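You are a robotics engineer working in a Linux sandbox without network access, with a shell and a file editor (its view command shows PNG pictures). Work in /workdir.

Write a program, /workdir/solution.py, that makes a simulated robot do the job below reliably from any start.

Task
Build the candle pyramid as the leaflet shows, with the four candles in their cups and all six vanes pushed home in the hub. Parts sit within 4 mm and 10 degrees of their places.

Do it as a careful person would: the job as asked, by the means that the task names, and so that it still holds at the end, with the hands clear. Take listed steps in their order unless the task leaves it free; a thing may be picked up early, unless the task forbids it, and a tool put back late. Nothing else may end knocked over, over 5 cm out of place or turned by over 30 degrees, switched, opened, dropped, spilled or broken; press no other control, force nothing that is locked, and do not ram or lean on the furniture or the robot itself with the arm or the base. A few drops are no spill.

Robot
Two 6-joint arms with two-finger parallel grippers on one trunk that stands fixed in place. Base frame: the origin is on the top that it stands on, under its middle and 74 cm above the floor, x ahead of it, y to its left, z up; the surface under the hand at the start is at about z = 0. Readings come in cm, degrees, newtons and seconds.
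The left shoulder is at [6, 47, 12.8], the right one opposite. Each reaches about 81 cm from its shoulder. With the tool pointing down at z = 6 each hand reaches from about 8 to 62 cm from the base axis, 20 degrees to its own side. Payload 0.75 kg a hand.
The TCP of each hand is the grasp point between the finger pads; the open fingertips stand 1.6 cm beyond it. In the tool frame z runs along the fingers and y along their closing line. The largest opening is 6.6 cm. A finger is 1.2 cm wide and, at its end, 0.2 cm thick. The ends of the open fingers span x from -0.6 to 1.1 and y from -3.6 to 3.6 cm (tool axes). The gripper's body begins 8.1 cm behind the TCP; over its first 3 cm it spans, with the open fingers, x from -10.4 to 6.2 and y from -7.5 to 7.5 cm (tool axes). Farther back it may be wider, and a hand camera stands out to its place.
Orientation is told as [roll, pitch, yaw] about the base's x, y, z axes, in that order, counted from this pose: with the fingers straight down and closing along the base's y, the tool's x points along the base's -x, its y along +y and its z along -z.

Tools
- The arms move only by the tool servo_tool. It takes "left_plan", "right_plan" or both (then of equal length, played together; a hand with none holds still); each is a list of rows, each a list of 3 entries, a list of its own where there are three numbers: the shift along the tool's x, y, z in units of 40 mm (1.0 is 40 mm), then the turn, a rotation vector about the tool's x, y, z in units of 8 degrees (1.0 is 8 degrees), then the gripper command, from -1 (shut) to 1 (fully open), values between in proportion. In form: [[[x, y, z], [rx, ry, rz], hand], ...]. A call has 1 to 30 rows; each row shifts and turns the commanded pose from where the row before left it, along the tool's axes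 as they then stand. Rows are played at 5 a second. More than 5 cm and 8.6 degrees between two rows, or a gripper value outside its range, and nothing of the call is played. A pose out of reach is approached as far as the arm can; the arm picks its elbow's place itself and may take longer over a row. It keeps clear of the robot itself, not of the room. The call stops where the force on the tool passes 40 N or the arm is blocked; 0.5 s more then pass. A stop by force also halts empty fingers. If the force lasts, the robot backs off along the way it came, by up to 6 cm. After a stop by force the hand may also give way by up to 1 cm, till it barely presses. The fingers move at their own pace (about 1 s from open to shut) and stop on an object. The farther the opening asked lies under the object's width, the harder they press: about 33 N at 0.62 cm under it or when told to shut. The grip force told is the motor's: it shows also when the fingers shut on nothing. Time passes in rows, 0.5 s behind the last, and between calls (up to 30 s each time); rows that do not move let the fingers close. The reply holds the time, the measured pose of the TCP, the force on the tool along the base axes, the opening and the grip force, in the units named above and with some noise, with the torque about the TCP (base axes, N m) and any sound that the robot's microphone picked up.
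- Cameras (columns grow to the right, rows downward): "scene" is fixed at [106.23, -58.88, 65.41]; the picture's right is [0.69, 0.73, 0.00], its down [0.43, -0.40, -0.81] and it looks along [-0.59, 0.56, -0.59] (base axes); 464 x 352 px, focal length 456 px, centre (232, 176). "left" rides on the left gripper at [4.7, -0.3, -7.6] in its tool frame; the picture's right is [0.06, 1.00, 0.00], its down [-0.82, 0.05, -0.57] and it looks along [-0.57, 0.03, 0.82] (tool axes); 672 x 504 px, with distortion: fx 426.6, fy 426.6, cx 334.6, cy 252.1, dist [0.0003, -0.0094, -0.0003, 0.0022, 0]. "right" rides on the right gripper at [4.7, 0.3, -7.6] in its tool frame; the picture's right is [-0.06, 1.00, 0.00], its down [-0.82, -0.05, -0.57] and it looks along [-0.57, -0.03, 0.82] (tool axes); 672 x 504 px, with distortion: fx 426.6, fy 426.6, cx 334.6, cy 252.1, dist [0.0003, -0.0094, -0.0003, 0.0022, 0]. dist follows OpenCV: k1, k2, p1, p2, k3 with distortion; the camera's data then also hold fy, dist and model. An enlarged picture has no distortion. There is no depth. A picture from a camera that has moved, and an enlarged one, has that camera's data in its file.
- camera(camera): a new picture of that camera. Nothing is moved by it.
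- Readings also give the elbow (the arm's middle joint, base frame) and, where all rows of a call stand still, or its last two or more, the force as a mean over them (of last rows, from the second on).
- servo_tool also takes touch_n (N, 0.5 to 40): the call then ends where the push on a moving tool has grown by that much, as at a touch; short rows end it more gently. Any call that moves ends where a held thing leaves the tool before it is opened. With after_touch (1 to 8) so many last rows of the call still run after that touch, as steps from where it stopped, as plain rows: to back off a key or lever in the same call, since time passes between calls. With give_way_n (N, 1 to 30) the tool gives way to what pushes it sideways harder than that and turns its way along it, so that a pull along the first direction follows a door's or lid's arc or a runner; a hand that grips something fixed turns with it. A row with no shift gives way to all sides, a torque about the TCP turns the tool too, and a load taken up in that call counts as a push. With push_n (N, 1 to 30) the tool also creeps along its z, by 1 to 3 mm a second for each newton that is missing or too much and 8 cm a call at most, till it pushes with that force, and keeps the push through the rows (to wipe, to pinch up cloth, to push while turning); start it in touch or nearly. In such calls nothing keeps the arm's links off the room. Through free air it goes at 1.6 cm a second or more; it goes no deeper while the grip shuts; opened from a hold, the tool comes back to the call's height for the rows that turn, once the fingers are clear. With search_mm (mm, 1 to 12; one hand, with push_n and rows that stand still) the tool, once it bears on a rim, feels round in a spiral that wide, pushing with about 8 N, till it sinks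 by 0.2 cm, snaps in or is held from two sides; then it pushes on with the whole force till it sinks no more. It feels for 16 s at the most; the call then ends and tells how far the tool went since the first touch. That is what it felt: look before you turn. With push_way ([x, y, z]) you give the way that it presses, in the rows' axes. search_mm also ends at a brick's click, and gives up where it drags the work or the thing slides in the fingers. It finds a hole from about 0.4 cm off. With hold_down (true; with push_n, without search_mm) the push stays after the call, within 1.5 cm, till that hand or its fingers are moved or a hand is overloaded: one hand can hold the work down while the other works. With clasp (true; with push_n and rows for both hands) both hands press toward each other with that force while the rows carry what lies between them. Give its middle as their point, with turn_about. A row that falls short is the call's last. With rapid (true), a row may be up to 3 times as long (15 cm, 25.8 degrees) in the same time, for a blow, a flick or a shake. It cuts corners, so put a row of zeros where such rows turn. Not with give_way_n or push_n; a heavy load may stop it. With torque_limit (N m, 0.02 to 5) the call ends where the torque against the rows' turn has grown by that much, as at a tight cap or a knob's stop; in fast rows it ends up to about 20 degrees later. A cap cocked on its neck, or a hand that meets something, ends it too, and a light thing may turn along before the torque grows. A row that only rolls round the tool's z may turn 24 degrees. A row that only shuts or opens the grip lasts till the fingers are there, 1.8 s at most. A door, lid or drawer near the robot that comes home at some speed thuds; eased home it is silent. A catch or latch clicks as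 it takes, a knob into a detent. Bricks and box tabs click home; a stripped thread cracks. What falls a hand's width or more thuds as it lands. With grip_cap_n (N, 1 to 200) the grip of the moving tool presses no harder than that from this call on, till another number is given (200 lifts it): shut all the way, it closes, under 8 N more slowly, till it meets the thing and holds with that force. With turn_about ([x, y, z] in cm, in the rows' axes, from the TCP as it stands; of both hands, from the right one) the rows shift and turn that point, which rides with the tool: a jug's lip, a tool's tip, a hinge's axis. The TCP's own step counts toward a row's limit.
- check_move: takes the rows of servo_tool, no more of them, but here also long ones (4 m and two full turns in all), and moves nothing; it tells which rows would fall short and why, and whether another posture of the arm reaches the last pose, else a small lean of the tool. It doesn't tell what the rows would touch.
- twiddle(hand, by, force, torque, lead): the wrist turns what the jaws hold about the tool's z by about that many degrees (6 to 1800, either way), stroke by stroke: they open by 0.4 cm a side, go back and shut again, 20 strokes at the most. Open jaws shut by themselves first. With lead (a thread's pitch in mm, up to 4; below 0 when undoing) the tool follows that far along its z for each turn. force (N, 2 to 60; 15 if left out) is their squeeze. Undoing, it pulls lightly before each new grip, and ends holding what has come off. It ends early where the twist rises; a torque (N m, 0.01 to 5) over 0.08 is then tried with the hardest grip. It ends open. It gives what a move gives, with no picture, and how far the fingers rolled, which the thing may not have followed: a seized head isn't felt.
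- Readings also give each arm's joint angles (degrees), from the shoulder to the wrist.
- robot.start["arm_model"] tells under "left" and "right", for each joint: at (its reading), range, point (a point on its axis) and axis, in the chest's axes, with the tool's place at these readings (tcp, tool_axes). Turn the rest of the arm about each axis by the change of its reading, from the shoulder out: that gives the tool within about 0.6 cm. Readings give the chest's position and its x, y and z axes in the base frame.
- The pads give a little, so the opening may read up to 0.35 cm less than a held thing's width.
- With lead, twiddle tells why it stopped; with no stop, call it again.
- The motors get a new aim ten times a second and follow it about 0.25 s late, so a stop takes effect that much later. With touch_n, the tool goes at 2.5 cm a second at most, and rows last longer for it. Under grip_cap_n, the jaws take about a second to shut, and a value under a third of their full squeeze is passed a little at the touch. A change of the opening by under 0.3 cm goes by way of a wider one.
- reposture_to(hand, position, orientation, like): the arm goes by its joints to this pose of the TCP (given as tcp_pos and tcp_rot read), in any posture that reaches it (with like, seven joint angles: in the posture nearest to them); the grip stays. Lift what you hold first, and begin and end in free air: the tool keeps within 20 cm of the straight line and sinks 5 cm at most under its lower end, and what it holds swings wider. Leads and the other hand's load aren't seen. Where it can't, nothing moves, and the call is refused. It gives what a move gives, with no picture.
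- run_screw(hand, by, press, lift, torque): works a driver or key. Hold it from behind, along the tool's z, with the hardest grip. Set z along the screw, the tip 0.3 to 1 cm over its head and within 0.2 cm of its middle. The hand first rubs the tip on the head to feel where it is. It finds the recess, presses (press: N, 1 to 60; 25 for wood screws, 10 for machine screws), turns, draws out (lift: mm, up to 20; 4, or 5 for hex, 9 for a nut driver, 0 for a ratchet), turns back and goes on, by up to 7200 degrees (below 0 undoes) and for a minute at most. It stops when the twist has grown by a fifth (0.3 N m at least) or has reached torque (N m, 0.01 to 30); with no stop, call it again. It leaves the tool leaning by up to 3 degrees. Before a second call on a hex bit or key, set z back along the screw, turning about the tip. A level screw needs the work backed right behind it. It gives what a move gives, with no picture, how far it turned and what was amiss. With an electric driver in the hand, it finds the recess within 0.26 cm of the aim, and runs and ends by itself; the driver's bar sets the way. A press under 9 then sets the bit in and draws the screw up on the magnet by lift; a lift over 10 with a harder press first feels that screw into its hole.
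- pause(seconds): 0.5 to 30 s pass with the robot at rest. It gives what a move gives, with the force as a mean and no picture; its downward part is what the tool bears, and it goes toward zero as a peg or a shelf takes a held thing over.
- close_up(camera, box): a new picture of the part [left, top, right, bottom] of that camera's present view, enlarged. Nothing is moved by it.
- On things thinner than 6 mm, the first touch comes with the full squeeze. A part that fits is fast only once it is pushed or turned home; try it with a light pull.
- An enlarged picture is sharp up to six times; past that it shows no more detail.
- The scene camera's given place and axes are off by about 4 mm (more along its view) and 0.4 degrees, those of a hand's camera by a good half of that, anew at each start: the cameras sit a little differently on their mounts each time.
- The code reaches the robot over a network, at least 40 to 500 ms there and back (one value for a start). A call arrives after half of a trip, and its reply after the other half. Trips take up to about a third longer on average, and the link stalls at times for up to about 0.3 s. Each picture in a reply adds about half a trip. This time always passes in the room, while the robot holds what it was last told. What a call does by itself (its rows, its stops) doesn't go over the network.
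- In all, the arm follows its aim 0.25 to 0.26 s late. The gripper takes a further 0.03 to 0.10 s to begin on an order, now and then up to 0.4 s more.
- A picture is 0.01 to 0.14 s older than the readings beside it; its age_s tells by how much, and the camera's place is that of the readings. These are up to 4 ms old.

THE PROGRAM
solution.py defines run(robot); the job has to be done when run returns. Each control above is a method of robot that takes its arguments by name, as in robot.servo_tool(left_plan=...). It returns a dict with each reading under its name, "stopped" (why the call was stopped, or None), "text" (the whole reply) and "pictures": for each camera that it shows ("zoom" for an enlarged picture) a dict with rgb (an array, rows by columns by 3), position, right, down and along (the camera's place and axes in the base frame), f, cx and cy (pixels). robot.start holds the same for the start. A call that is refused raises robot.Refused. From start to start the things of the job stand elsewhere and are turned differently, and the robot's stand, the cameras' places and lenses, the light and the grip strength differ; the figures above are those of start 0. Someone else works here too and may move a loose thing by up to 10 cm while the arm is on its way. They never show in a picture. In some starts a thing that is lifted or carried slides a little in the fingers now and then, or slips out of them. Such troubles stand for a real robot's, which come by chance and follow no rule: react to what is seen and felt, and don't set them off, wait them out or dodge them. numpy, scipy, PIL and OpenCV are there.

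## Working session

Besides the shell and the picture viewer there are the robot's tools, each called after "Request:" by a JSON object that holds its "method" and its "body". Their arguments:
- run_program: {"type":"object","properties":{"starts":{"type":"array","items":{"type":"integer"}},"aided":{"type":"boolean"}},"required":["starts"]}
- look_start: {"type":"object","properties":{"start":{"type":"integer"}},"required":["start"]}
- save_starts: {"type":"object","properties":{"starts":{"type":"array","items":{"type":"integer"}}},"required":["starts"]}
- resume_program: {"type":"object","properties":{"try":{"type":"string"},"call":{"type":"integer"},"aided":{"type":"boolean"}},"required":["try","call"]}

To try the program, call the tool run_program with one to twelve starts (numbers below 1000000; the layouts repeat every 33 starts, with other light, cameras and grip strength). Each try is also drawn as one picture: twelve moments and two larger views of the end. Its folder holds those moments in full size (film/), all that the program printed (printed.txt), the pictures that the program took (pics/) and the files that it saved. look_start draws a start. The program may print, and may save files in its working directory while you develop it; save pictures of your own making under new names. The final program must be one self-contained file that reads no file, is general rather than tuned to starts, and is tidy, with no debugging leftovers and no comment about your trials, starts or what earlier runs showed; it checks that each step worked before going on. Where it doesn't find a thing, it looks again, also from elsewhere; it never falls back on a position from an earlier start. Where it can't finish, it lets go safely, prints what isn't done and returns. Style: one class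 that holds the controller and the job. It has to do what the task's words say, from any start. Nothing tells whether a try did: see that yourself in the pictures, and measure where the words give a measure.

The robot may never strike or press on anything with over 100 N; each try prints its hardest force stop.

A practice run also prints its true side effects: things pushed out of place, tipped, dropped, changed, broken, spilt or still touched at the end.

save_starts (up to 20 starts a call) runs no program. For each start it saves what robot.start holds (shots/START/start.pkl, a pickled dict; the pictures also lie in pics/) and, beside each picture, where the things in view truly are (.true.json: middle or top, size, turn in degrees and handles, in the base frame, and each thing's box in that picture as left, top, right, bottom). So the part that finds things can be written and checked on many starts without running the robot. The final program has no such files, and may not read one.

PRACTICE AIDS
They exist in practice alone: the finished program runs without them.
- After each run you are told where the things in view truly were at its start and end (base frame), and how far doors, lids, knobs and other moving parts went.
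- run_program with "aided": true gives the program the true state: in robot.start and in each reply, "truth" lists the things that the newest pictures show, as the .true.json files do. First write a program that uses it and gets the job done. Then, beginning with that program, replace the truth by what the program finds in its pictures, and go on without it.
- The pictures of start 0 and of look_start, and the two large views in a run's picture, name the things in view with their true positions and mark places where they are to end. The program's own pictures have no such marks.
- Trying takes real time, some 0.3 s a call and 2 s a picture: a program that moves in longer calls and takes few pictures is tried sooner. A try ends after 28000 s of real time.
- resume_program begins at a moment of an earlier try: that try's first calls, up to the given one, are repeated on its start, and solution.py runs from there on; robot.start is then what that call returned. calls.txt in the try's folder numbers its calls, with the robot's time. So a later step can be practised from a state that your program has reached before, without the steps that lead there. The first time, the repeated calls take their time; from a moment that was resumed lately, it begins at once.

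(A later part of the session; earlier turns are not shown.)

```bash
cd /workdir; sed -n 861,1240p /tmp/final.py
```

```text
FINEST = 26.  # pixels for each cm; sharper pictures are shrunk to this
JITTER = np.array([(x, y) for x in np.linspace(-5, 5, 5) for y in np.linspace(-5, 5, 5)])[:, None]


def clue_maps(view, level):
    """Edge direction and material maps of the picture shrunk by 2 ** level, as rows of one table."""
    if level not in view.maps:
        if level == 0:
            gx, gy = (cv2.Sobel(view.tone, cv2.CV_32F, a, 1 - a, scale=.25) for a in (1, 0))
            total = np.ones((1, 3), np.float32)
            xx, yy, xy = (cv2.transform(a * b, total) for a, b in ((gx, gx), (gy, gy), (gx, gy)))
            scale = 1 / (xx + yy + .25)
            sharp = np.dstack([(xx - yy) * scale, 2 * xy * scale, material_chances(view)])
        else:
            clue_maps(view, level - 1)
            finer = view.maps[level - 1][0]
            sharp = finer[:-1:2] + finer[1::2]
            sharp = (sharp[:, :-1:2] + sharp[:, 1::2]) / 4
            sharp[..., :2] *= 1.35
        view.maps[level] = sharp, cv2.GaussianBlur(sharp, (5, 5), .9)
    return view.maps[level][1]


def look_up(view, level, pixels, channels):
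    table = clue_maps(view, level)
    height, width, depth = table.shape
    cells = ((pixels + .5) * .5 ** level).astype(np.int32)
    within = (pixels[..., 0] >= 0) & (pixels[..., 1] >= 0) & (cells[..., 0] < width) & (cells[..., 1] < height)
    index = (cells[..., 1] * width + cells[..., 0]) * depth * within
    return [table.ravel()[index + c] * within for c in channels]


def skin_dots(view, model, T, slices, most=90):
    """Visible dots on a model's skin, in the camera's axes, with their materials."""
    points = carry(T, model.dots)
    keep = ((model.dot_normals @ T[:3, :3].T * unit(points)).sum(1) < -.3) & (points[:, 2] > 1)
    keep &= inside(view, project(view, points))
    keep[keep] = ~hidden(points[keep], slices)
    index = np.nonzero(keep)[0]
    index = index[np.linspace(0, len(index) - 1, min(most, len(index))).astype(int)]
    return points[index], model.dot_material[index]


def clue_score(view, level, edge_pixels, normals, dot_pixels, materials):
    """How well outlines and colours agree with the picture; leading axes count the guesses."""
    score = 0.
    if normals.shape[-2]:
        a, b = look_up(view, level, edge_pixels, (0, 1))
        score = (a * (normals[..., 0] ** 2 - normals[..., 1] ** 2) + b * 2 * normals[..., 0] * normals[..., 1]).mean(-1)
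    if len(materials):
        weight = TELLING[materials]
        score = score + look_up(view, level, dot_pixels, (2 + materials,))[0] @ weight / weight.sum()
    return score


def clues(view, model, T, slices, edge_count, dot_count):
    """Edge points with their normals and skin dots with their materials, in the camera's axes."""
    edges = edge_points(view, model, T, slices, edge_count, 2.)
    return edges and (carry(T, edges.local), edges.normals, *skin_dots(view, model, T, slices, dot_count))


def sweep(view, model, T, root, slices, random):
    """Searches widely for a model near T; root's columns span its likely errors, as twists in its own axes.

    Returns a few distinct answers, in units of these columns."""
    seen, width = clues(view, model, T, slices, 170, 80), root.shape[1]
    if seen is None:
        return []
    points, normals, dots, materials = seen
    pixels, rates = project(view, points), pixel_rates(view, points) @ twists(T) @ root
    dots, dot_rates = project(view, dots), pixel_rates(view, dots) @ twists(T) @ root
    _, sway, modes = np.linalg.svd(rates.reshape(-1, width) / np.sqrt(len(pixels)), full_matrices=False)
    modes, sway = modes[sway > .6][:8], sway[sway > .6][:8]
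    if not len(sway) or sway[0] < 1.5:
        return []
    start = np.concatenate([pixels, dots]).astype(np.float32)
    moves = (np.concatenate([rates, dot_rates]) @ modes.T).reshape(-1, len(sway)).T.astype(np.float32)
    normals = normals.astype(np.float32)

    def score(guesses, level):
        at = start + (guesses.astype(np.float32) @ moves).reshape(len(guesses), -1, 2)
        return (clue_score(view, level, at[:, :len(pixels)], normals, at[:, len(pixels):], materials)
                - .012 * (guesses ** 2).sum(1))

    size = np.sqrt(pixels.var(0).sum())
    top = int(np.clip(np.log2(min(sway[0] / 2.5, size / 4) + .1), 0, 4))
    count = int(np.clip(np.prod(np.maximum(1, 2.5 * sway / 2 ** top)) * 20, 200, 2500))
    guesses = random.normal(size=(count, len(sway))) * 1.35
    guesses[0] = 0
    families = None
    for level in range(top, -1, -1):
        step = np.minimum(2. ** level / sway, .6)
        if families is None:
            families = distinct(guesses[np.argsort(-score(guesses, level))[:200]], sway, 2.5 * 2 ** level, 10)
        for scale in (1.1, .6):
            tries = families[:, None] + random.normal(size=(len(families), 36, len(sway))) * step * scale
            tries[:, 0] = families
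            values = score(tries.reshape(-1, len(sway)), level).reshape(len(families), -1)
            best = np.take_along_axis(tries, np.argsort(-values, 1)[:, :4, None], 1)
            families = (best * np.array([.4, .3, .2, .1])[:, None]).sum(1)
        values = score(families, level)
        families = distinct(families[np.argsort(-values)][:(values > values.max() - .25).sum()], sway, 2.5, 7)
    return list(families[:3] @ modes)


def distinct(guesses, sway, apart, most):
    kept = [guesses[0]]
    for guess in guesses[1:]:
        if len(kept) < most and norm((np.array(kept) - guess) * sway, axis=1).min() > apart:
            kept.append(guess)
    return np.array(kept)


def edge_matches(view, model, T, slices, reach):
    """The picture's edges next to a model's: for each point its offsets, strengths and rate of change."""
    edges = edge_points(view, model, T, slices)
    if edges is None:
        return None
    points = carry(T, edges.local)
    edges.places, strength = edge_peaks(*edge_profiles(view, project(view, points), edges.normals, reach))
    edges.strength = np.maximum(strength - .15, 0) / (strength + .6)
    edges.rates = (edges.normals[:, None] @ pixel_rates(view, points))[:, 0]
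    return edges


def pick_edges(edges, expected, slack):
    """For each point the offset of the likeliest edge near the expected one, and a weight for it."""
    fit = edges.strength / (1 + ((edges.places - expected[:, None]) / slack) ** 2) ** 2
    best = fit.argmax(1)[:, None]
    return np.take_along_axis(edges.places, best, 1)[:, 0], np.take_along_axis(fit, best, 1)[:, 0]


def refine(view, model, T, root, start, slices):
    """Draws a model onto the nearest edges, from start (in units of root's columns) on, and rates the outcome."""
    z = start.copy()
    for reach, slack in ((5, 2.5), (3, 1.3), (2, .8)):
        U = T @ nudge(root @ z)
        edges = edge_matches(view, model, U, slices(U), reach)
        if edges is None:
            return None
        rates, step = edges.rates @ twists(U) @ root, np.zeros_like(z)
        for _ in range(3):
            offsets, support = pick_edges(edges, rates @ step, slack)
            weighted = rates.T * support * min(edges.step / 8, 1) * 9 / (1 + slack)
            step = np.linalg.solve(weighted @ rates + np.eye(len(z)), weighted @ offsets - z)
        z += step
    U = T @ nudge(root @ z)
    dots, materials = skin_dots(view, model, U, slices(U))
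    colour = clue_score(view, 0, np.zeros((0, 2)), np.zeros((0, 2)), project(view, dots), materials)
    found = np.minimum(pick_edges(edges, rates @ step, 2.)[1] / .3, 1)
    slight = .1 * len(found) * np.eye(len(z))
    possible = np.linalg.inv(np.linalg.cholesky(rates.T @ rates + slight))
    weakest = np.linalg.eigvalsh(possible @ ((rates.T * found) @ rates + found.mean() * slight) @ possible.T)[0]
    return Record(z=z, pose=U, certainty=weighted @ rates, share=edges.share,
                  length=len(found) * edges.step * U[2, 3] / view.f,
                  score=float(.45 * found.mean() + .3 * weakest + .25 * colour))


def fit(view, model, T, root, slices, random):
    """The best fit of a model that is expected at T in the camera's axes; None where it cannot be seen."""
    corners = carry(T, model.corners[::max(1, len(model.corners) // 60)])
    corners = corners[corners[:, 2] > 1]
    if not len(corners):
        return None
    sway = np.sqrt(((pixel_rates(view, corners) @ twists(T) @ root) ** 2).sum((1, 2)).mean())
    scale = min(1., FINEST * np.median(corners[:, 2]) / view.f)
    part = window(view, project(view, corners), 3 * sway + 16 / scale, scale)
    if part is None:
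        return None
    starts = sweep(part, model, T, root, slices(T), random)
    if len(starts) < 2:
        starts.append(np.zeros(root.shape[1]))
    fits = [refine(part, model, T, root, z, slices) for z in starts]
    best = max(filter(None, fits), key=lambda f: f.score - .004 * f.z @ f.z, default=None)
    if best:
        best.sway = sway * scale
    return best


def fit_noise(view, points, T):
    """What a fit to these points of a model cannot be better than, for blurred edges and a model that is not quite
    true; worst in depth."""
    middle, radius = points.mean(0), max(1.6 * np.sqrt(points.var(0).sum()), .8)
    sight = middle - inverse(T)[:3, 3]
    blur = .008 + .2 * max(norm(sight) / view.f, 1 / FINEST)
    across = np.eye(3) - np.outer(unit(sight), unit(sight))
    noise = spread(blur, np.degrees(1.5 * blur / radius))
    noise[:3, :3] += np.outer(sight, sight) * (1.5 * blur / radius) ** 2
    noise[3:, 3:] += across * (2 * blur * np.sqrt(norm(sight) / radius) / radius) ** 2
    axes = twists(shift(*middle))
    return axes @ noise @ axes.T


def colour_spots(view, material, size):
    """The middles of patches of a material that are about size pixels wide, the clearest first."""
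    chance = cv2.GaussianBlur(material_chances(view, [material])[..., 0], (0, 0), max(size / 3.2, .8))
    reach = 2 * int(max(size * .6, 2)) + 1
    rows, columns = np.nonzero((chance == cv2.dilate(chance, np.ones((reach, reach), np.uint8))) & (chance > .18))
    spots = np.c_[columns, rows][np.argsort(-chance[rows, columns])]
    return spots[np.sort(np.unique(spots // (reach // 2), axis=0, return_index=True)[1])].astype(float)


def rough_score(view, model, T):
    """How well a rough pose (camera's axes) agrees with the picture, and that pose moved onto it."""
    seen = clues(view, model, T, gather_slices([(model, T)]), 70, 50)
    if not seen or len(seen[0]) < 12:
        return 0., T
    points, normals, dots, materials = seen
    scores = clue_score(view, 1, project(view, points) + JITTER, normals, project(view, dots) + JITTER, materials)
    return scores.max() * min(1, len(points) / 30), shift(*JITTER[scores.argmax(), 0] * T[2, 3] / view.f) @ T


# ---------------------------------------------------------------- the controller and the job

PLAY = spread(.04, .15)  # what the model of an arm leaves unexplained
BACK_OFF = 4.5  # from how far the open hand comes straight at a part
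BLADE_GAP = 4.4  # the opening at which the fingers go loosely round a vane's blade
DETOUR = 4.  # the cost of putting a part down and taking it again
AWKWARD = 14.  # the cost above which a move is avoided
SKEWS = [0] + [sign * angle for angle in (10, 18, 26, 33, 40, 47) for sign in (-1, 1)]  # of the fingers to a part
PINS = (TURNTABLE, SHAFT), (POST, YOKE), (YOKE, SHAFT), (SHAFT, HUB)  # the latter keeps the former in its seat
LIFTS = np.array([(0, -7, 3, 0, 4, 0), (0, -16, 6, 0, 10, 0), (0, -30, 12, 0, 15, 0), (0, -35, 35, 0, 0, 0)])


class Trouble(Exception):
    """A step did not work."""


class PyramidBuilder:
    """Keeps track of every body with a Kalman filter, plans and makes the moves, and does the job's steps.

    The bodies form a tree. Each has a pose in its parent's axes and six errors in the filter: shift and turn in
    its own axes, or, for an arm, the offsets of its joint readings."""

    def __init__(self, robot):
        self.robot, self.random = robot, np.random.default_rng(0)
        self.bodies, self.doubt = [], np.zeros((0, 0))
        self.scene = self.add_camera('scene', None, np.eye(4), spread((.3, .3, .6), .4))
        self.left, self.right = self.arms = [self.add_arm(name, side) for name, side in (('left', 1), ('right', -1))]
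        self.board = self.add_body('board', None, shift(54), spread((3, 5, .03), (.03, .03, 1.5)), board_model())
        self.stand = self.add_body('stand', None, shift(31), PLAY, stand_model())
        self.parts = []
        for sort in KINDS:
            for _ in range(sort.count):
                self.parts.append(self.add_body(sort.name, self.board, np.eye(4), PLAY, sort.model, sort))
        self.foot, self.hub = (self.of_kind(sort)[0] for sort in (FOOT, HUB))
        self.seats, self.refuted, self.prepared, self.wished = [], [], [], None
        self.pulled, self.straightened, self.last_trouble = 0., 0, None
        self.read(robot.start)

    # ------------------------------------------------------------ where everything is

    def add_body(self, name, parent, local, doubt, model=None, sort=None):
        size = len(self.doubt)
        body = Record(name=name, parent=parent, local=local, model=model, kind=sort, known=sort is None, arm=None,
                      seat=None, stuck_in=None, finder=None, failures=0, relays=0, shunned=[],
                      columns=slice(size, size + 6))
        self.bodies.append(body)
        self.doubt = np.pad(self.doubt, (0, 6))
        self.doubt[size:, size:] = doubt
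        return body

    def add_camera(self, name, parent, carrier, doubt):
        picture = self.robot.start['pictures'][name]
        camera = self.add_body(name, parent, inverse(carrier) @ picture_pose(picture), doubt)
        camera.lens = make_view(picture)
        return camera

    def add_arm(self, name, side):
        start = self.robot.start
        arm = Record(name=name, side=side, offsets=np.zeros(6), q=read_joints(start, name), opening=6.6,
                     held=None, release=WIDEST, bias=np.zeros(6), adrift=True,
                     shoulder=np.add(start['chest position'], start['arm_model'][name]['point'][1]))
        arm.base = self.add_body('base', None, np.eye(4), spread(.3, .4))
        arm.flange = self.add_body('flange', arm.base, np.eye(4), np.diag(np.radians([1.5, 1, 1, 3, 3, 4]) ** 2))
        arm.flange.arm = arm
        arm.hand = self.add_body('hand', arm.flange, np.eye(4), PLAY)
        arm.camera = self.add_camera(name, arm.hand, read_pose(start, name), spread((.15, .15, .5), .25))
        return arm

    def of_kind(self, sort):
        return [body for body in self.parts if body.kind is sort]

    def place(self, body):
        """A body's pose in the base frame."""
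        return np.eye(4) if body is None else self.place(body.parent) @ body.local

    def relative(self, body, other):
        """A body's pose in another's axes."""
        return inverse(self.place(other)) @ self.place(body)

    def rates(self, body):
        """How a body moves in the base frame with each of the filter's errors."""
        rates = np.zeros((6, len(self.doubt)))
        while body is not None:
            arm = body.arm
            own = joint_twists(joint_frames(arm.shoulder, arm.q + arm.offsets)) if arm else twists(body.local)
            rates[:, body.columns] = twists(self.place(body.parent)) @ own
            body = body.parent
        return rates

    def relative_rates(self, body, other):
        return twists(inverse(self.place(body))) @ (self.rates(body) - self.rates(other))

    def spot_rates(self, body, other, spot):
        """How a body moves against another at a spot, in the base frame."""
        return np.c_[np.eye(3), -cross(spot, np.eye(3)).T] @ (self.rates(body) - self.rates(other))

    def put(self, body, parent, local, doubt):
        """Forgets what was known of a body, and takes it to be here."""
        body.parent, body.local, body.known = parent, local, True
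        self.doubt[body.columns] = self.doubt[:, body.columns] = 0
        self.doubt[body.columns, body.columns] = doubt

    def attach(self, body, parent):
        """From now on a body moves with this parent."""
        change = np.eye(len(self.doubt))
        change[body.columns] = self.relative_rates(body, parent)
        self.doubt = change @ self.doubt @ change.T
        body.local, body.parent = self.relative(body, parent), parent

    def loosen(self, body, doubt):
        self.doubt[body.columns, body.columns] += doubt

    def correct(self, gain, step, certainty):
        """Takes in a measurement that is told in units of its own prior spread."""
        self.doubt -= gain @ (np.eye(len(step)) - np.linalg.inv(np.eye(len(step)) + certainty)) @ gain.T
        self.doubt = (self.doubt + self.doubt.T) / 2
        errors = gain @ step
        for body in self.bodies:
            if body.arm:
                body.arm.offsets += np.degrees(errors[body.columns])
                body.local = tool_pose(body.arm.shoulder, body.arm.q + body.arm.offsets)
            else:
                body.local = body.local @ nudge(errors[body.columns])

    def assume(self, rates, miss, noise):
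        """Takes in that something which changes at these rates with the filter's errors is off by miss."""
        root = np.sqrt(rates @ self.doubt @ rates)
        self.correct((self.doubt @ rates / root)[:, None], np.array([miss * root / (root ** 2 + noise ** 2)]),
                     np.array([[(root / noise) ** 2]]))

    def read(self, reply):
        """Takes in a reply's readings. The tool's pose is told more finely than the joints, so both are used."""
        self.reply = reply
        for arm in self.arms:
            q = read_joints(reply, arm.name)
            frames = joint_frames(arm.shoulder, q)
            weights = np.r_[np.full(3, 100.), np.full(3, 1300.)]
            rates = weights[:, None] * (twists(inverse(frames[-1])) @ joint_twists(frames))
            misses = weights * offset(frames[-1], read_pose(reply, arm.name))
            change = np.linalg.solve(rates.T @ rates + 1700. ** 2 * np.eye(6), rates.T @ misses)
            self.set_joints(arm, q + np.degrees(change))
            arm.gap = max(round(float(reply[arm.name + '_finger_gap']), 2), 0.)
            arm.hand.model = fingers_model(arm.gap)
        return reply

    def set_joints(self, arm, q):
        """Puts an arm into a posture; what was learnt of its play fades with the change."""
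        kept, columns = np.exp(-norm(q - arm.q) / 25), arm.hand.columns
        self.doubt[columns] *= kept
        self.doubt[:, columns] *= kept
        self.loosen(arm.hand, PLAY * (1 - kept ** 2))
        arm.hand.local = nudge(kept * offset(np.eye(4), arm.hand.local))
        arm.q, arm.flange.local = q, tool_pose(arm.shoulder, q + arm.offsets)

    def arm_solids(self, arm):
        """The models and poses of an arm's links and gripper."""
        frames = [arm.base.local @ T for T in joint_frames(arm.shoulder, arm.q + arm.offsets)]
        return [(UPPER_ARM_MODEL, frames[1]), (FOREARM_MODEL, frames[3]),
                (gripper_model(round(arm.gap, 1)), frames[6] @ arm.hand.local)]

    def other(self, arm):
        return self.left if arm is self.right else self.right

    def solids(self, without=()):
        """The models and poses of all that is known, but for some bodies or arms."""
        things = [body for body in [self.board, self.stand] + self.parts if body.known and body not in without]
        return ([(body.model, self.place(body)) for body in things]
                + [solid for arm in self.arms if arm not in without for solid in self.arm_solids(arm)])
```

```bash
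cd /workdir; sed -n 1241,1640p /tmp/final.py
```

```text
    # ------------------------------------------------------------ looking

    def picture(self, camera, points=None):
        """A new view, enlarged round some points where that shows them better."""
        lens, zoom = camera.lens, 1
        if points is not None:
            points = carry(inverse(self.place(camera)), points)
            pixels = project(lens, points)
            low, high = np.clip((pixels.min(0), pixels.max(0)), 0, lens.size)
            zoom = min(6., (lens.size / (high - low + 1)).min(), FINEST * np.median(points[:, 2]) / lens.f)
        if zoom > 1.3:
            half = lens.size / zoom / 2
            middle = np.clip((low + high) / 2, half, lens.size - half)
            reply = self.robot.close_up(camera=camera.name, box=np.r_[middle - half, middle + half].tolist())
        else:
            reply = self.robot.camera(camera=camera.name)
        view = make_view(reply['pictures']['zoom' if zoom > 1.3 else camera.name])
        self.find_cast(view, camera)
        return view

    def find_cast(self, view, camera):
        """Tells a picture's colour cast from the board."""
        eye = inverse(self.place(camera))
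        grid = np.stack(np.meshgrid(np.arange(-15, 16, 1.5), np.arange(-39, 40, 1.5), BOARD_TOP + .05), -1).reshape(-1, 3)
        points = carry(eye @ self.place(self.board), grid)
        points = points[inside(view, project(view, points)) & (points[:, 2] > 3)]
        points = points[::len(points) // 200 + 1]
        if len(points) > 30:
            points = points[~hidden(points, gather_slices([(model, eye @ T) for model, T in self.solids()]))]
        if len(points) > 30:
            columns, rows = project(view, points).astype(int).T
            camera.lens.cast = np.median(tints(cv2.blur(view.rgb, (3, 3))[rows, columns]), 1) - BOARD_TINTS
        view.cast = camera.lens.cast

    def panorama(self):
        """The scene camera's view, put together from enlarged pictures where it shows the work place."""
        wide, zoom = self.picture(self.scene), 3
        view = enlarged(wide, zoom)
        grid = np.stack(np.meshgrid(np.arange(-24, 23, 2), np.arange(-46, 47, 2), (0, 6)), -1).reshape(-1, 3)
        pixels = project(wide, carry(self.relative(self.board, self.scene), grid))
        tile = wide.size / (zoom + 1)
        for corner in tile * [(i, j) for i in range(zoom + 1) for j in range(zoom + 1)]:
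            if ((pixels > corner) & (pixels < corner + tile)).all(1).sum() > 8:
                reply = self.robot.close_up(camera='scene', box=np.r_[corner, corner + tile].tolist())
                paste(view, make_view(reply['pictures']['zoom']))
        return view

    def hiders(self, camera, model, without):
        """A function that gives the slices that may hide a model, for each pose of it in the camera's axes."""
        eye = inverse(self.place(camera))
        others = [(other, eye @ T) for other, T in self.solids(without)]
        spheres = np.array([carry(T, other.middle) for other, T in others]), np.array([m.radius for m, _ in others])

        def slices(T):
            middle = carry(T, model.middle)
            along = np.clip(spheres[0] @ unit(middle), 0, norm(middle))
            near = norm(spheres[0] - along[:, None] * unit(middle), axis=1) < spheres[1] + model.radius
            return gather_slices([(model, T)] + [solid for solid, close in zip(others, near) if close])
        return slices

    def try_fit(self, view, camera, body, group=None, slack=0.):
        """Fits a body to a view, within what the filter and some slack leave open; take_fit accepts the result.

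        With a group of bodies, these are fitted in its stead, as one thing that goes with it."""
        model = joined([(member.model, self.relative(member, body)) for member in group]) if group else body.model
        rates, T = self.relative_rates(body, camera), self.relative(body, camera)
        slices = self.hiders(camera, model, (group or [body]) + [arm for arm in self.arms if body is arm.hand])
        edges = edge_points(view, model, T, slices(T), 80)
        if edges is None:
            return None
        doubt = self.doubt.copy()
        doubt[body.columns, body.columns] += slack
        root = np.linalg.cholesky(rates @ doubt @ rates.T + fit_noise(view, edges.local, T) * (60 if group else 1))
        result = fit(view, model, T, root, slices, self.random)
        if result:
            result.body, result.slack, result.gain = body, slack, np.linalg.solve(root, rates @ doubt).T
        return result

    def take_fit(self, result):
        self.loosen(result.body, result.slack)
        self.correct(result.gain, result.z, result.certainty)

    def slack(self, body):
        """How a part may have moved unnoticed: in the fingers, in its seat, or on what it lies on."""
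        if body.parent.name == 'hand':
            frame, doubt = inverse(body.local) @ shift(.3, 0, 1), spread((.3, .06, .3), (2, 6, 2))
        elif body.seat:
            frame, doubt = inverse(self.place(body)) @ self.home(body.seat), spread((.2, .2, .12), (2.5, 2.5, 8))
        else:
            frame = inverse(self.place(body)) @ shift(*self.middle(body))
            uneven = body is not self.foot and np.ptp(self.ground_under(carry(body.local, body.model.corners)))
            doubt = spread((.4, .4, .25), (5, 5, 4)) if uneven else spread((.4, .4, .08), (1.5, 1.5, 4))
        return twists(frame) @ doubt @ twists(frame).T

    def stir(self, body, share):
        """Allows for a share of a part's slack since it was last seen. One that stands in a seat stays down in it."""
        self.loosen(body, share * self.slack(body))
        if body.seat and body.kind is not VANE:
            miss = carry(self.home(body.seat), body.model.middle) - self.middle(body)
            self.assume(self.spot_rates(body, self.foot, self.middle(body))[2], miss[2], .08)

    def track(self, view, camera, body):
        """Follows a body in a view, with more and more slack if it fits badly where it should be.

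        True: seen; False: not there; None: this view cannot tell."""
        best = self.try_fit(view, camera, body)
        if best is None or best.length < 2.5 or (best.share < .3 and best.sway > 8):
            return None
        for scale in (.15, 1, 6) if body.kind and best.share > .25 and best.length > 5 else ():
            if best.score < .82 or norm(best.z) > 4:
                result = self.try_fit(view, camera, body, slack=scale * self.slack(body))
                gained = result and result.score - best.score + .03 * max(norm(best.z) - 3, 0)
                if result and result.length > .75 * best.length and result.score > .7 and gained > .07:
                    on_board = self.relative(camera, self.board) @ result.pose
                    best = best if body.parent is self.board and self.overlaps(body, on_board) else result
        if best.score < .64:
            return False if best.share > .3 else None
        self.take_fit(best)
        return True

    def look(self, camera, bodies, points=None):
        """Takes a picture of some bodies, or of these points of them, and follows them in it."""
        if points is None:
            points = np.concatenate([carry(self.place(body), body.model.corners) for body in bodies])
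        view = self.picture(camera, np.concatenate([points + way for way in (*np.eye(3), *-np.eye(3))]))
        return [self.track(view, camera, body) for body in bodies]

    def overlaps(self, body, T):
        """Whether a part with this pose in the board's axes would be where a known one is."""
        dots = carry(self.place(self.board) @ T, body.model.dots[::4])
        return any((distances(boxes([(other.model, self.place(other))]), dots) < .7).mean() > .4
                   for other in self.parts if other.known and other is not body)

    def ground_under(self, points):
        """The height of the table, the board or the foot under points that are given in the board's axes."""
        on_foot = self.foot.known & (norm(points[..., :2] - self.foot.local[:2, 3], axis=-1) < FOOT_RADIUS)
        return np.where(on_foot, BOARD_TOP + FOOT_TOP, BOARD_TOP * (np.abs(points[..., :2]) < (16.5, 41)).all(-1))

    def unexplained(self, view, camera, mark, region):
        """Lines of sight (board's axes) to patches in a mark's colour that no known thing accounts for."""
        board = self.relative(self.board, camera)
        corners = carry(board, region)
        distance = np.median(np.maximum(corners[:, 2], 10))
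        part = window(view, project(view, corners), 0, min(1, 7 * distance / view.f))
        if part is None:
            return []
        spots = colour_spots(part, mark.material, mark.size * part.f / distance)
        eye, rays = inverse(board)[:3, 3], sight_lines(part, spots) @ board[:3, :3]
        spots = eye + rays * ((BOARD_TOP + 1.5 - eye[2]) / np.minimum(rays[:, 2], -.05))[:, None]
        wanted = ((spots[:, :2] > region.min(0)[:2]) & (spots[:, :2] < region.max(0)[:2])).all(1)
        known = [(FITTINGS_MODEL if body is self.foot and self.seats and mark.material != DARK else body.model,
                  self.relative(body, camera)) for body in self.parts + [self.stand] if body.known]
        wanted[wanted] = ~hidden(carry(board, spots + 2.5 * rays)[wanted], gather_slices(known))
        return unit(distinct(spots[wanted], 1, mark.size, 24) - eye) if wanted.any() else []

    def guesses(self, view, camera, sort, mark, ray, tumbled):
        """The best rough poses (board's axes) of a part with a mark on a line of sight, and their scores.

        A tumbled part has come to rest on level ground, or else it leans on something in any way."""
        board = self.relative(self.board, camera)
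        eye = inverse(board)[:3, 3]
        spot = carry(board, eye + ray * (BOARD_TOP + 1.5 - eye[2]) / ray[2])
        scale = min(1., 11 * spot[2] / view.f)
        part = window(view, project(view, spot[None]), (2 * sort.model.radius + 2) * view.f / spot[2], scale)
        if part is None:
            return []

        def rate(rotations):
            poses = [T for R in rotations for T in resting_poses(sort.model, mark.place, eye, ray, R, self.ground_under)]
            rated = sorted([(*rough_score(part, sort.model, board @ T), T[2, 3]) for T in poses], key=lambda row: -row[0])
            return [(score, at_height(inverse(board) @ T, eye, height)) for score, T, height in rated[:16]]

        if not tumbled:
            step = np.clip(110 / sort.model.radius, 12, 20)
            return rate([turn(EZ, a) @ R for R in sort.rests for a in np.arange(0, sort.period, step)])[:4]
        rotations = [turn(EZ, a) @ turn(EY, np.degrees(np.arccos(b))) @ turn(EZ, c)
                     for a, b, c in self.random.uniform((0, -1, 0), (360, 1, 360), (2000, 3))]
        rated = rate([R for R in rotations if can_lie(sort.model, R)][:500])
        for count, angle in ((16, 13), (8, 7)):
            rated = rate([turn(self.random.normal(size=3), angle * (k > 0)) @ T[:3, :3]
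                          for _, T in rated[:count] for k in range(16)])
        return rated[:3] + rate([turn(EZ, a) @ R for R in stable_turns(sort.model) for a in range(0, 360, 15)])[:2]

    def try_place(self, view, camera, body, T, free, wide=False):
        """Fits a part from a rough pose in the board's axes, flat on what it lies on or free to tilt."""
        doubt = spread((.7, .7, .15), (13, 13, 10)) if free else spread((.6, .6, .03), (.3, .3, 7))
        if wide:
            along = T[:2, :3] @ np.cov(body.model.corners.T) @ T[:2, :3].T
            doubt[:2, :2] += .12 * along
        axes = twists(inverse(T) @ shift(*carry(T, body.model.middle)))
        self.put(body, self.board, T, axes @ doubt @ axes.T)
        result = self.try_fit(view, camera, body)
        body.known = False
        if result and result.share > .25 and can_lie(body.model, self.relative(camera, self.board) @ result.pose):
            eye = self.relative(camera, self.board)
            result.place, result.free = eye @ result.pose, free or abs(T[2, :3]).max() < .99
            if free:
                result.place[:3, 3] = grounded(body.model, result.place, eye[:3, 3], self.ground_under)
            else:
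                yaw = np.degrees(rotation_vector(result.place @ inverse(T))[2])
                result.place = at_height(pose(turn(EZ, yaw) @ T[:3, :3], result.place[:3, 3]), eye[:3, 3], T[2, 3])
            return result

    def polish(self, view, camera, body, T, free):
        """Fits a part again and again from a rough pose, in the end free to tilt if that fits clearly better."""
        best = self.try_place(view, camera, body, T, free, wide=True)
        for free in (free, True, True, True):
            if not best or best.score < .42:
                break
            result = self.try_place(view, camera, body, best.place, free)
            if result and result.score > best.score + (.05 if free and not best.free else -.01):
                best = result
            elif free:
                break
        return best

    def doubt_level(self, body, camera):
        """Near the board's rim, one camera cannot tell how high a part lies, and so how far away."""
        if np.ptp(self.ground_under(carry(body.local, body.model.middle) + 3 * np.r_[np.eye(3), -np.eye(3)])):
            sight = np.r_[unit(self.relative(camera, body)[:3, 3] - body.model.middle), 0, 0, 0]
            self.loosen(body, 2 * np.outer(sight, sight))

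    def settle(self, body):
        """Lifts a loose part out of the level ground that it seems to reach into."""
        points = carry(body.local, body.model.corners)
        levels = self.ground_under(points)
        sunk = levels[0] - points[:, 2].min()
        if sunk > .1 and not np.ptp(levels):
            body.local = shift(z=sunk) @ body.local
            self.loosen(body, spread(sunk, 0))

    def adopt(self, view, camera, sort, results, least):
        """Takes the best fits that do not overlap for missing parts of a kind."""
        for result in sorted(filter(None, results), key=lambda result: -result.score):
            body = next(iter(self.missing(sort)), None)
            refuted = any(was is sort and by is camera and norm(carry(result.place, sort.model.middle) - place) < 2
                          for was, by, place in self.refuted)
            if body and result.score > (.88 if refuted else least) and not self.overlaps(body, result.place):
                result = self.try_place(view, camera, body, result.place, result.free)
                if result and result.score > least - .06:
                    body.known, body.finder = True, camera
                    self.take_fit(result)
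                    self.doubt_level(body, camera)

    def missing(self, sort):
        return [body for body in self.of_kind(sort) if not body.known]

    def search(self, view, camera, sort, region, thorough=True):
        """Looks for the missing parts of a kind in a region that is given in the board's axes."""
        results = []
        for mark, tumbled in product(sort.marks, (False, True)) if thorough else [(sort.marks[0], False)]:
            missing = self.missing(sort)
            if missing:
                rays = self.unexplained(view, camera, mark, region)[:6 if tumbled else None]
                guesses = [guess for ray in rays for guess in self.guesses(view, camera, sort, mark, ray, tumbled)]
                guesses = sorted(guesses, key=lambda guess: -guess[0])[:None if tumbled else 3 * len(missing) + 6]
                results += [self.polish(view, camera, missing[0], T, tumbled) for _, T in guesses]
                self.adopt(view, camera, sort, results, .68 if tumbled else .8)

    def find_stand(self, view):
        """Fits the leaflet's stand from several places along the board, as its panels look much like its rim."""
        def fit_from(T):
            self.put(self.stand, None, T, spread((2.5, 2.5, .1), (.2, 1, 5)))
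            return self.try_fit(view, self.scene, self.stand)

        results = [fit_from(shift(31, y)) for y in range(-16, 21, 4)]
        best = max(filter(None, results), key=lambda result: result.score, default=None)
        T = best and self.place(self.scene) @ best.pose
        result = best and fit_from(shift(*T[:2, 3]) @ spin(EZ, heading(T[:3, 0])))
        if not result or result.score < .45:
            raise Trouble("the leaflet's stand is not to be found")
        self.take_fit(result)

    def survey(self):
        """Finds the board, the leaflet's stand and the parts in the scene camera's pictures."""
        view = self.panorama()
        small = window(view, np.array([(0, 0), view.size]), 0, .5)
        stored = joined([(sort.model, T) for sort in KINDS for T in STORES.get(sort.name, [])])
        for model, shown in ((stored, view), (self.board.model, small)):
            self.board.model = model  # the parts that it holds ready stand for it in the first fit
            result = self.try_fit(shown, self.scene, self.board)
            if result:
                self.take_fit(result)
                self.loosen(self.board, spread((.3, .3, 0), (0, 0, .3)))
        self.find_stand(small)
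        self.find_cast(view, self.scene)
        for sort in KINDS:
            results = [self.try_place(view, self.scene, body, T, False)
                       for body in self.missing(sort)[:1] for T in STORES.get(sort.name, [])]
            self.adopt(view, self.scene, sort, results, .58)
        for thorough in (False, True):
            for sort in KINDS:
                self.search(view, self.scene, sort, WORK_PLACE, thorough)

    # ------------------------------------------------------------ planning

    def postures(self, arm, T):
        """The joint readings at which the hand truly has this pose, or each of these."""
        return joint_angles(arm.shoulder, inverse(arm.base.local) @ T @ inverse(arm.hand.local)) - arm.offsets

    def hand_pose(self, arm, q):
        return arm.base.local @ tool_pose(arm.shoulder, q + arm.offsets) @ arm.hand.local

    def obstacles(self, without=(), extra=()):
        """The boxes round the table and all that is known, but for some bodies or arms."""
        return boxes([(TABLE_MODEL, self.place(self.board)), *self.solids(without), *extra])

    def spaces(self, arm, q, gap, bounds, farther=.6):
        """How far from the boxes the hand's points are in a posture. The links' space counts as the palm's, less
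        what the elbow would sink if the arm had to stretch a little farther."""
        frames = [arm.base.local @ T for T in joint_frames(arm.shoulder, q + arm.offsets)]
        points, fingers = carry(frames[-1] @ arm.hand.local, hand_points(gap)), 2 * len(FINGER_POINTS)
        spaces = np.r_[distances(bounds, points[:fingers], 3), distances(bounds, points[fingers:], 3.5)]
        links = distances(bounds, np.r_[carry(frames[1], UPPER_ARM_POINTS), carry(frames[3], FOREARM_POINTS)], 11)
        links[:len(UPPER_ARM_POINTS)] -= farther / 2 / np.tan(np.radians(max(q[2] - 11, 12) / 2))
        spaces[-1] = min(spaces[-1], links.min() - LINK_RADIUS)
        return spaces

    def clearance(self, arm, q, gap, bounds, load=None):
        """The least room to spare round an arm in a posture; load gives points of a thing in its hand."""
        room = (self.spaces(arm, q, gap, bounds) - HAND_ROOM).min()
        return room if load is None else min(room, distances(bounds, carry(self.hand_pose(arm, q), load), 3).min())

    def route(self, arm, goal):
        """A few postures that lead to the goal on straight lines in the joints, clear of everything and, away
        from both ends, above whatever may lie on the board. None if there are none."""
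        bounds, gap = self.obstacles([arm, arm.held]), max(arm.gap, arm.opening)
        load = arm.held and carry(arm.held.local, outline_points(arm.held.model))
        lows = np.concatenate([hand_points(gap)[::7], load if arm.held else np.zeros((1, 3))])
        hands = [self.hand_pose(arm, q) for q in (arm.q, goal)]
        ends = [carry(hand, lows) for hand in hands]
        rooms = [self.clearance(arm, q, gap, bounds, load) for q in (arm.q, goal)]

        def allowed(q, care):
            points = carry(self.hand_pose(arm, q), lows)
            aways = [norm((points - end)[:, :2], axis=1).max() for end in ends]
            height = min(9.5, *(end[:, 2].min() - .5 + .45 * care * max(away - 3, 0) for end, away in zip(ends, aways)))
            room = min(1.8 * care, *(min(r - .1, .7 * care * r) + .15 * care * away for r, away in zip(rooms, aways)))
            return points[:, 2].min() > height and self.clearance(arm, q, gap, bounds, load) > room

        def free(a, b, care):
            count = int(travel(b - a) / 2) + 1
            return all(allowed(a + (b - a) * k / count, care) for k in sorted(range(1, count + 1), key=lambda k: k % 5))

        seeds = [arm.q, goal, (arm.q + goal) / 2]
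        raised = [shift(z=up) @ hand @ shift(z=-back) for hand in hands for up, back in ((5, 0), (11, 0), (3, 6))]
        nodes = seeds[:2] + [np.clip(q + lift, JOINT_LOW, JOINT_HIGH) for q in seeds for lift in LIFTS]
        nodes += [q for q in self.postures(arm, np.array(raised)) if np.isfinite(strain(q))]
        for care in (1, 1, .7, .45):
            queue, paths = [(0., 0., 0, 0)], {}
            while queue:
                _, length, node, before = heapq.heappop(queue)
                if node in paths or (node and not free(nodes[before], nodes[node], care)):
                    continue
                paths[node] = paths.get(before, []) + [nodes[node]]
                if node == 1:
                    return paths[1][1:]
                for k, q in enumerate(nodes):
                    longer = length + travel(q - nodes[node]) + 6
                    heapq.heappush(queue, (longer + travel(goal - q), longer, k, node))
            strays = self.random.normal((0, -12, 10, 0, 5, 0), (10, 12, 15, 15, 15, 20), (6, 3, 6))
            nodes += list(np.clip(seeds + strays, JOINT_LOW, JOINT_HIGH).reshape(-1, 6))
        return None

    def station(self, body, parent, places, ways, costs=0., without=(), extra=(), skews=(0,)):
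        """Where a part may be taken or left: its possible poses in a parent's axes, with their costs and the
        ways (base frame) along which it leaves or arrives. Fingers that come at a skew turn it as they shut."""
        places, skews = np.repeat(places, len(skews), 0), np.tile(skews, len(places))
        poses = self.place(parent) @ places
        return Record(body=body, places=places, poses=poses, seats=None, options={},
                      skews=skews, skewed=np.array([spin(EZ, skew) for skew in skews]) @ poses,
                      ways=np.broadcast_to(ways, (len(places), 3)), costs=np.zeros(len(places)) + costs,
                      bounds=self.obstacles([body, *self.arms, *without], extra))

    def lying_at(self, body, parent, places, extra=(), skewed=False):
        """The station at which a loose part is picked up. The long yoke may always be gripped at a skew."""
        skews = SKEWS if skewed or body.kind is YOKE else (0,)
        station = self.station(body, parent, places, (0, 0, 3), extra=extra, skews=skews)
        middle = carry(self.relative(parent, self.board) @ places[0], body.model.middle)
        station.costs = np.abs(station.skews) / (8 if self.ground_under(middle) else 4)
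        return station

    def roughly_clear(self, hands, bounds):
        """Which of many hand poses are worth a closer check."""
        clear = np.ones(len(hands), bool)
        for *middle, radius in HAND_BALLS[::-1]:
            points = hands[clear, :3, :3] @ middle + hands[clear, :3, 3]
            clear[clear] = distances(bounds, points, radius + .1) > radius if len(points) else False
        return clear

    def options(self, arm, station, grips):
        """The costs of having the hand at each grip of a part at each pose of a station, room aside."""
        if (arm, id(grips)) not in station.options:
            costs = np.full((len(station.poses), len(grips.poses)), np.inf, np.float32)
            for ks, gs in np.array_split(np.indices(costs.shape).reshape(2, -1), costs.size // 40000 + 1, 1):
                hands = hand_for(station, ks, grips, gs)
                wrists = hands[:, :3] @ (0, 0, -HAND_LENGTH, 1)
                keep = (norm(wrists - arm.shoulder, axis=1) < 62) & (wrists[:, 2] > 4)
                keep &= ~grips.hooks[gs] | (station.poses[ks, 2, 2] > .7)
```

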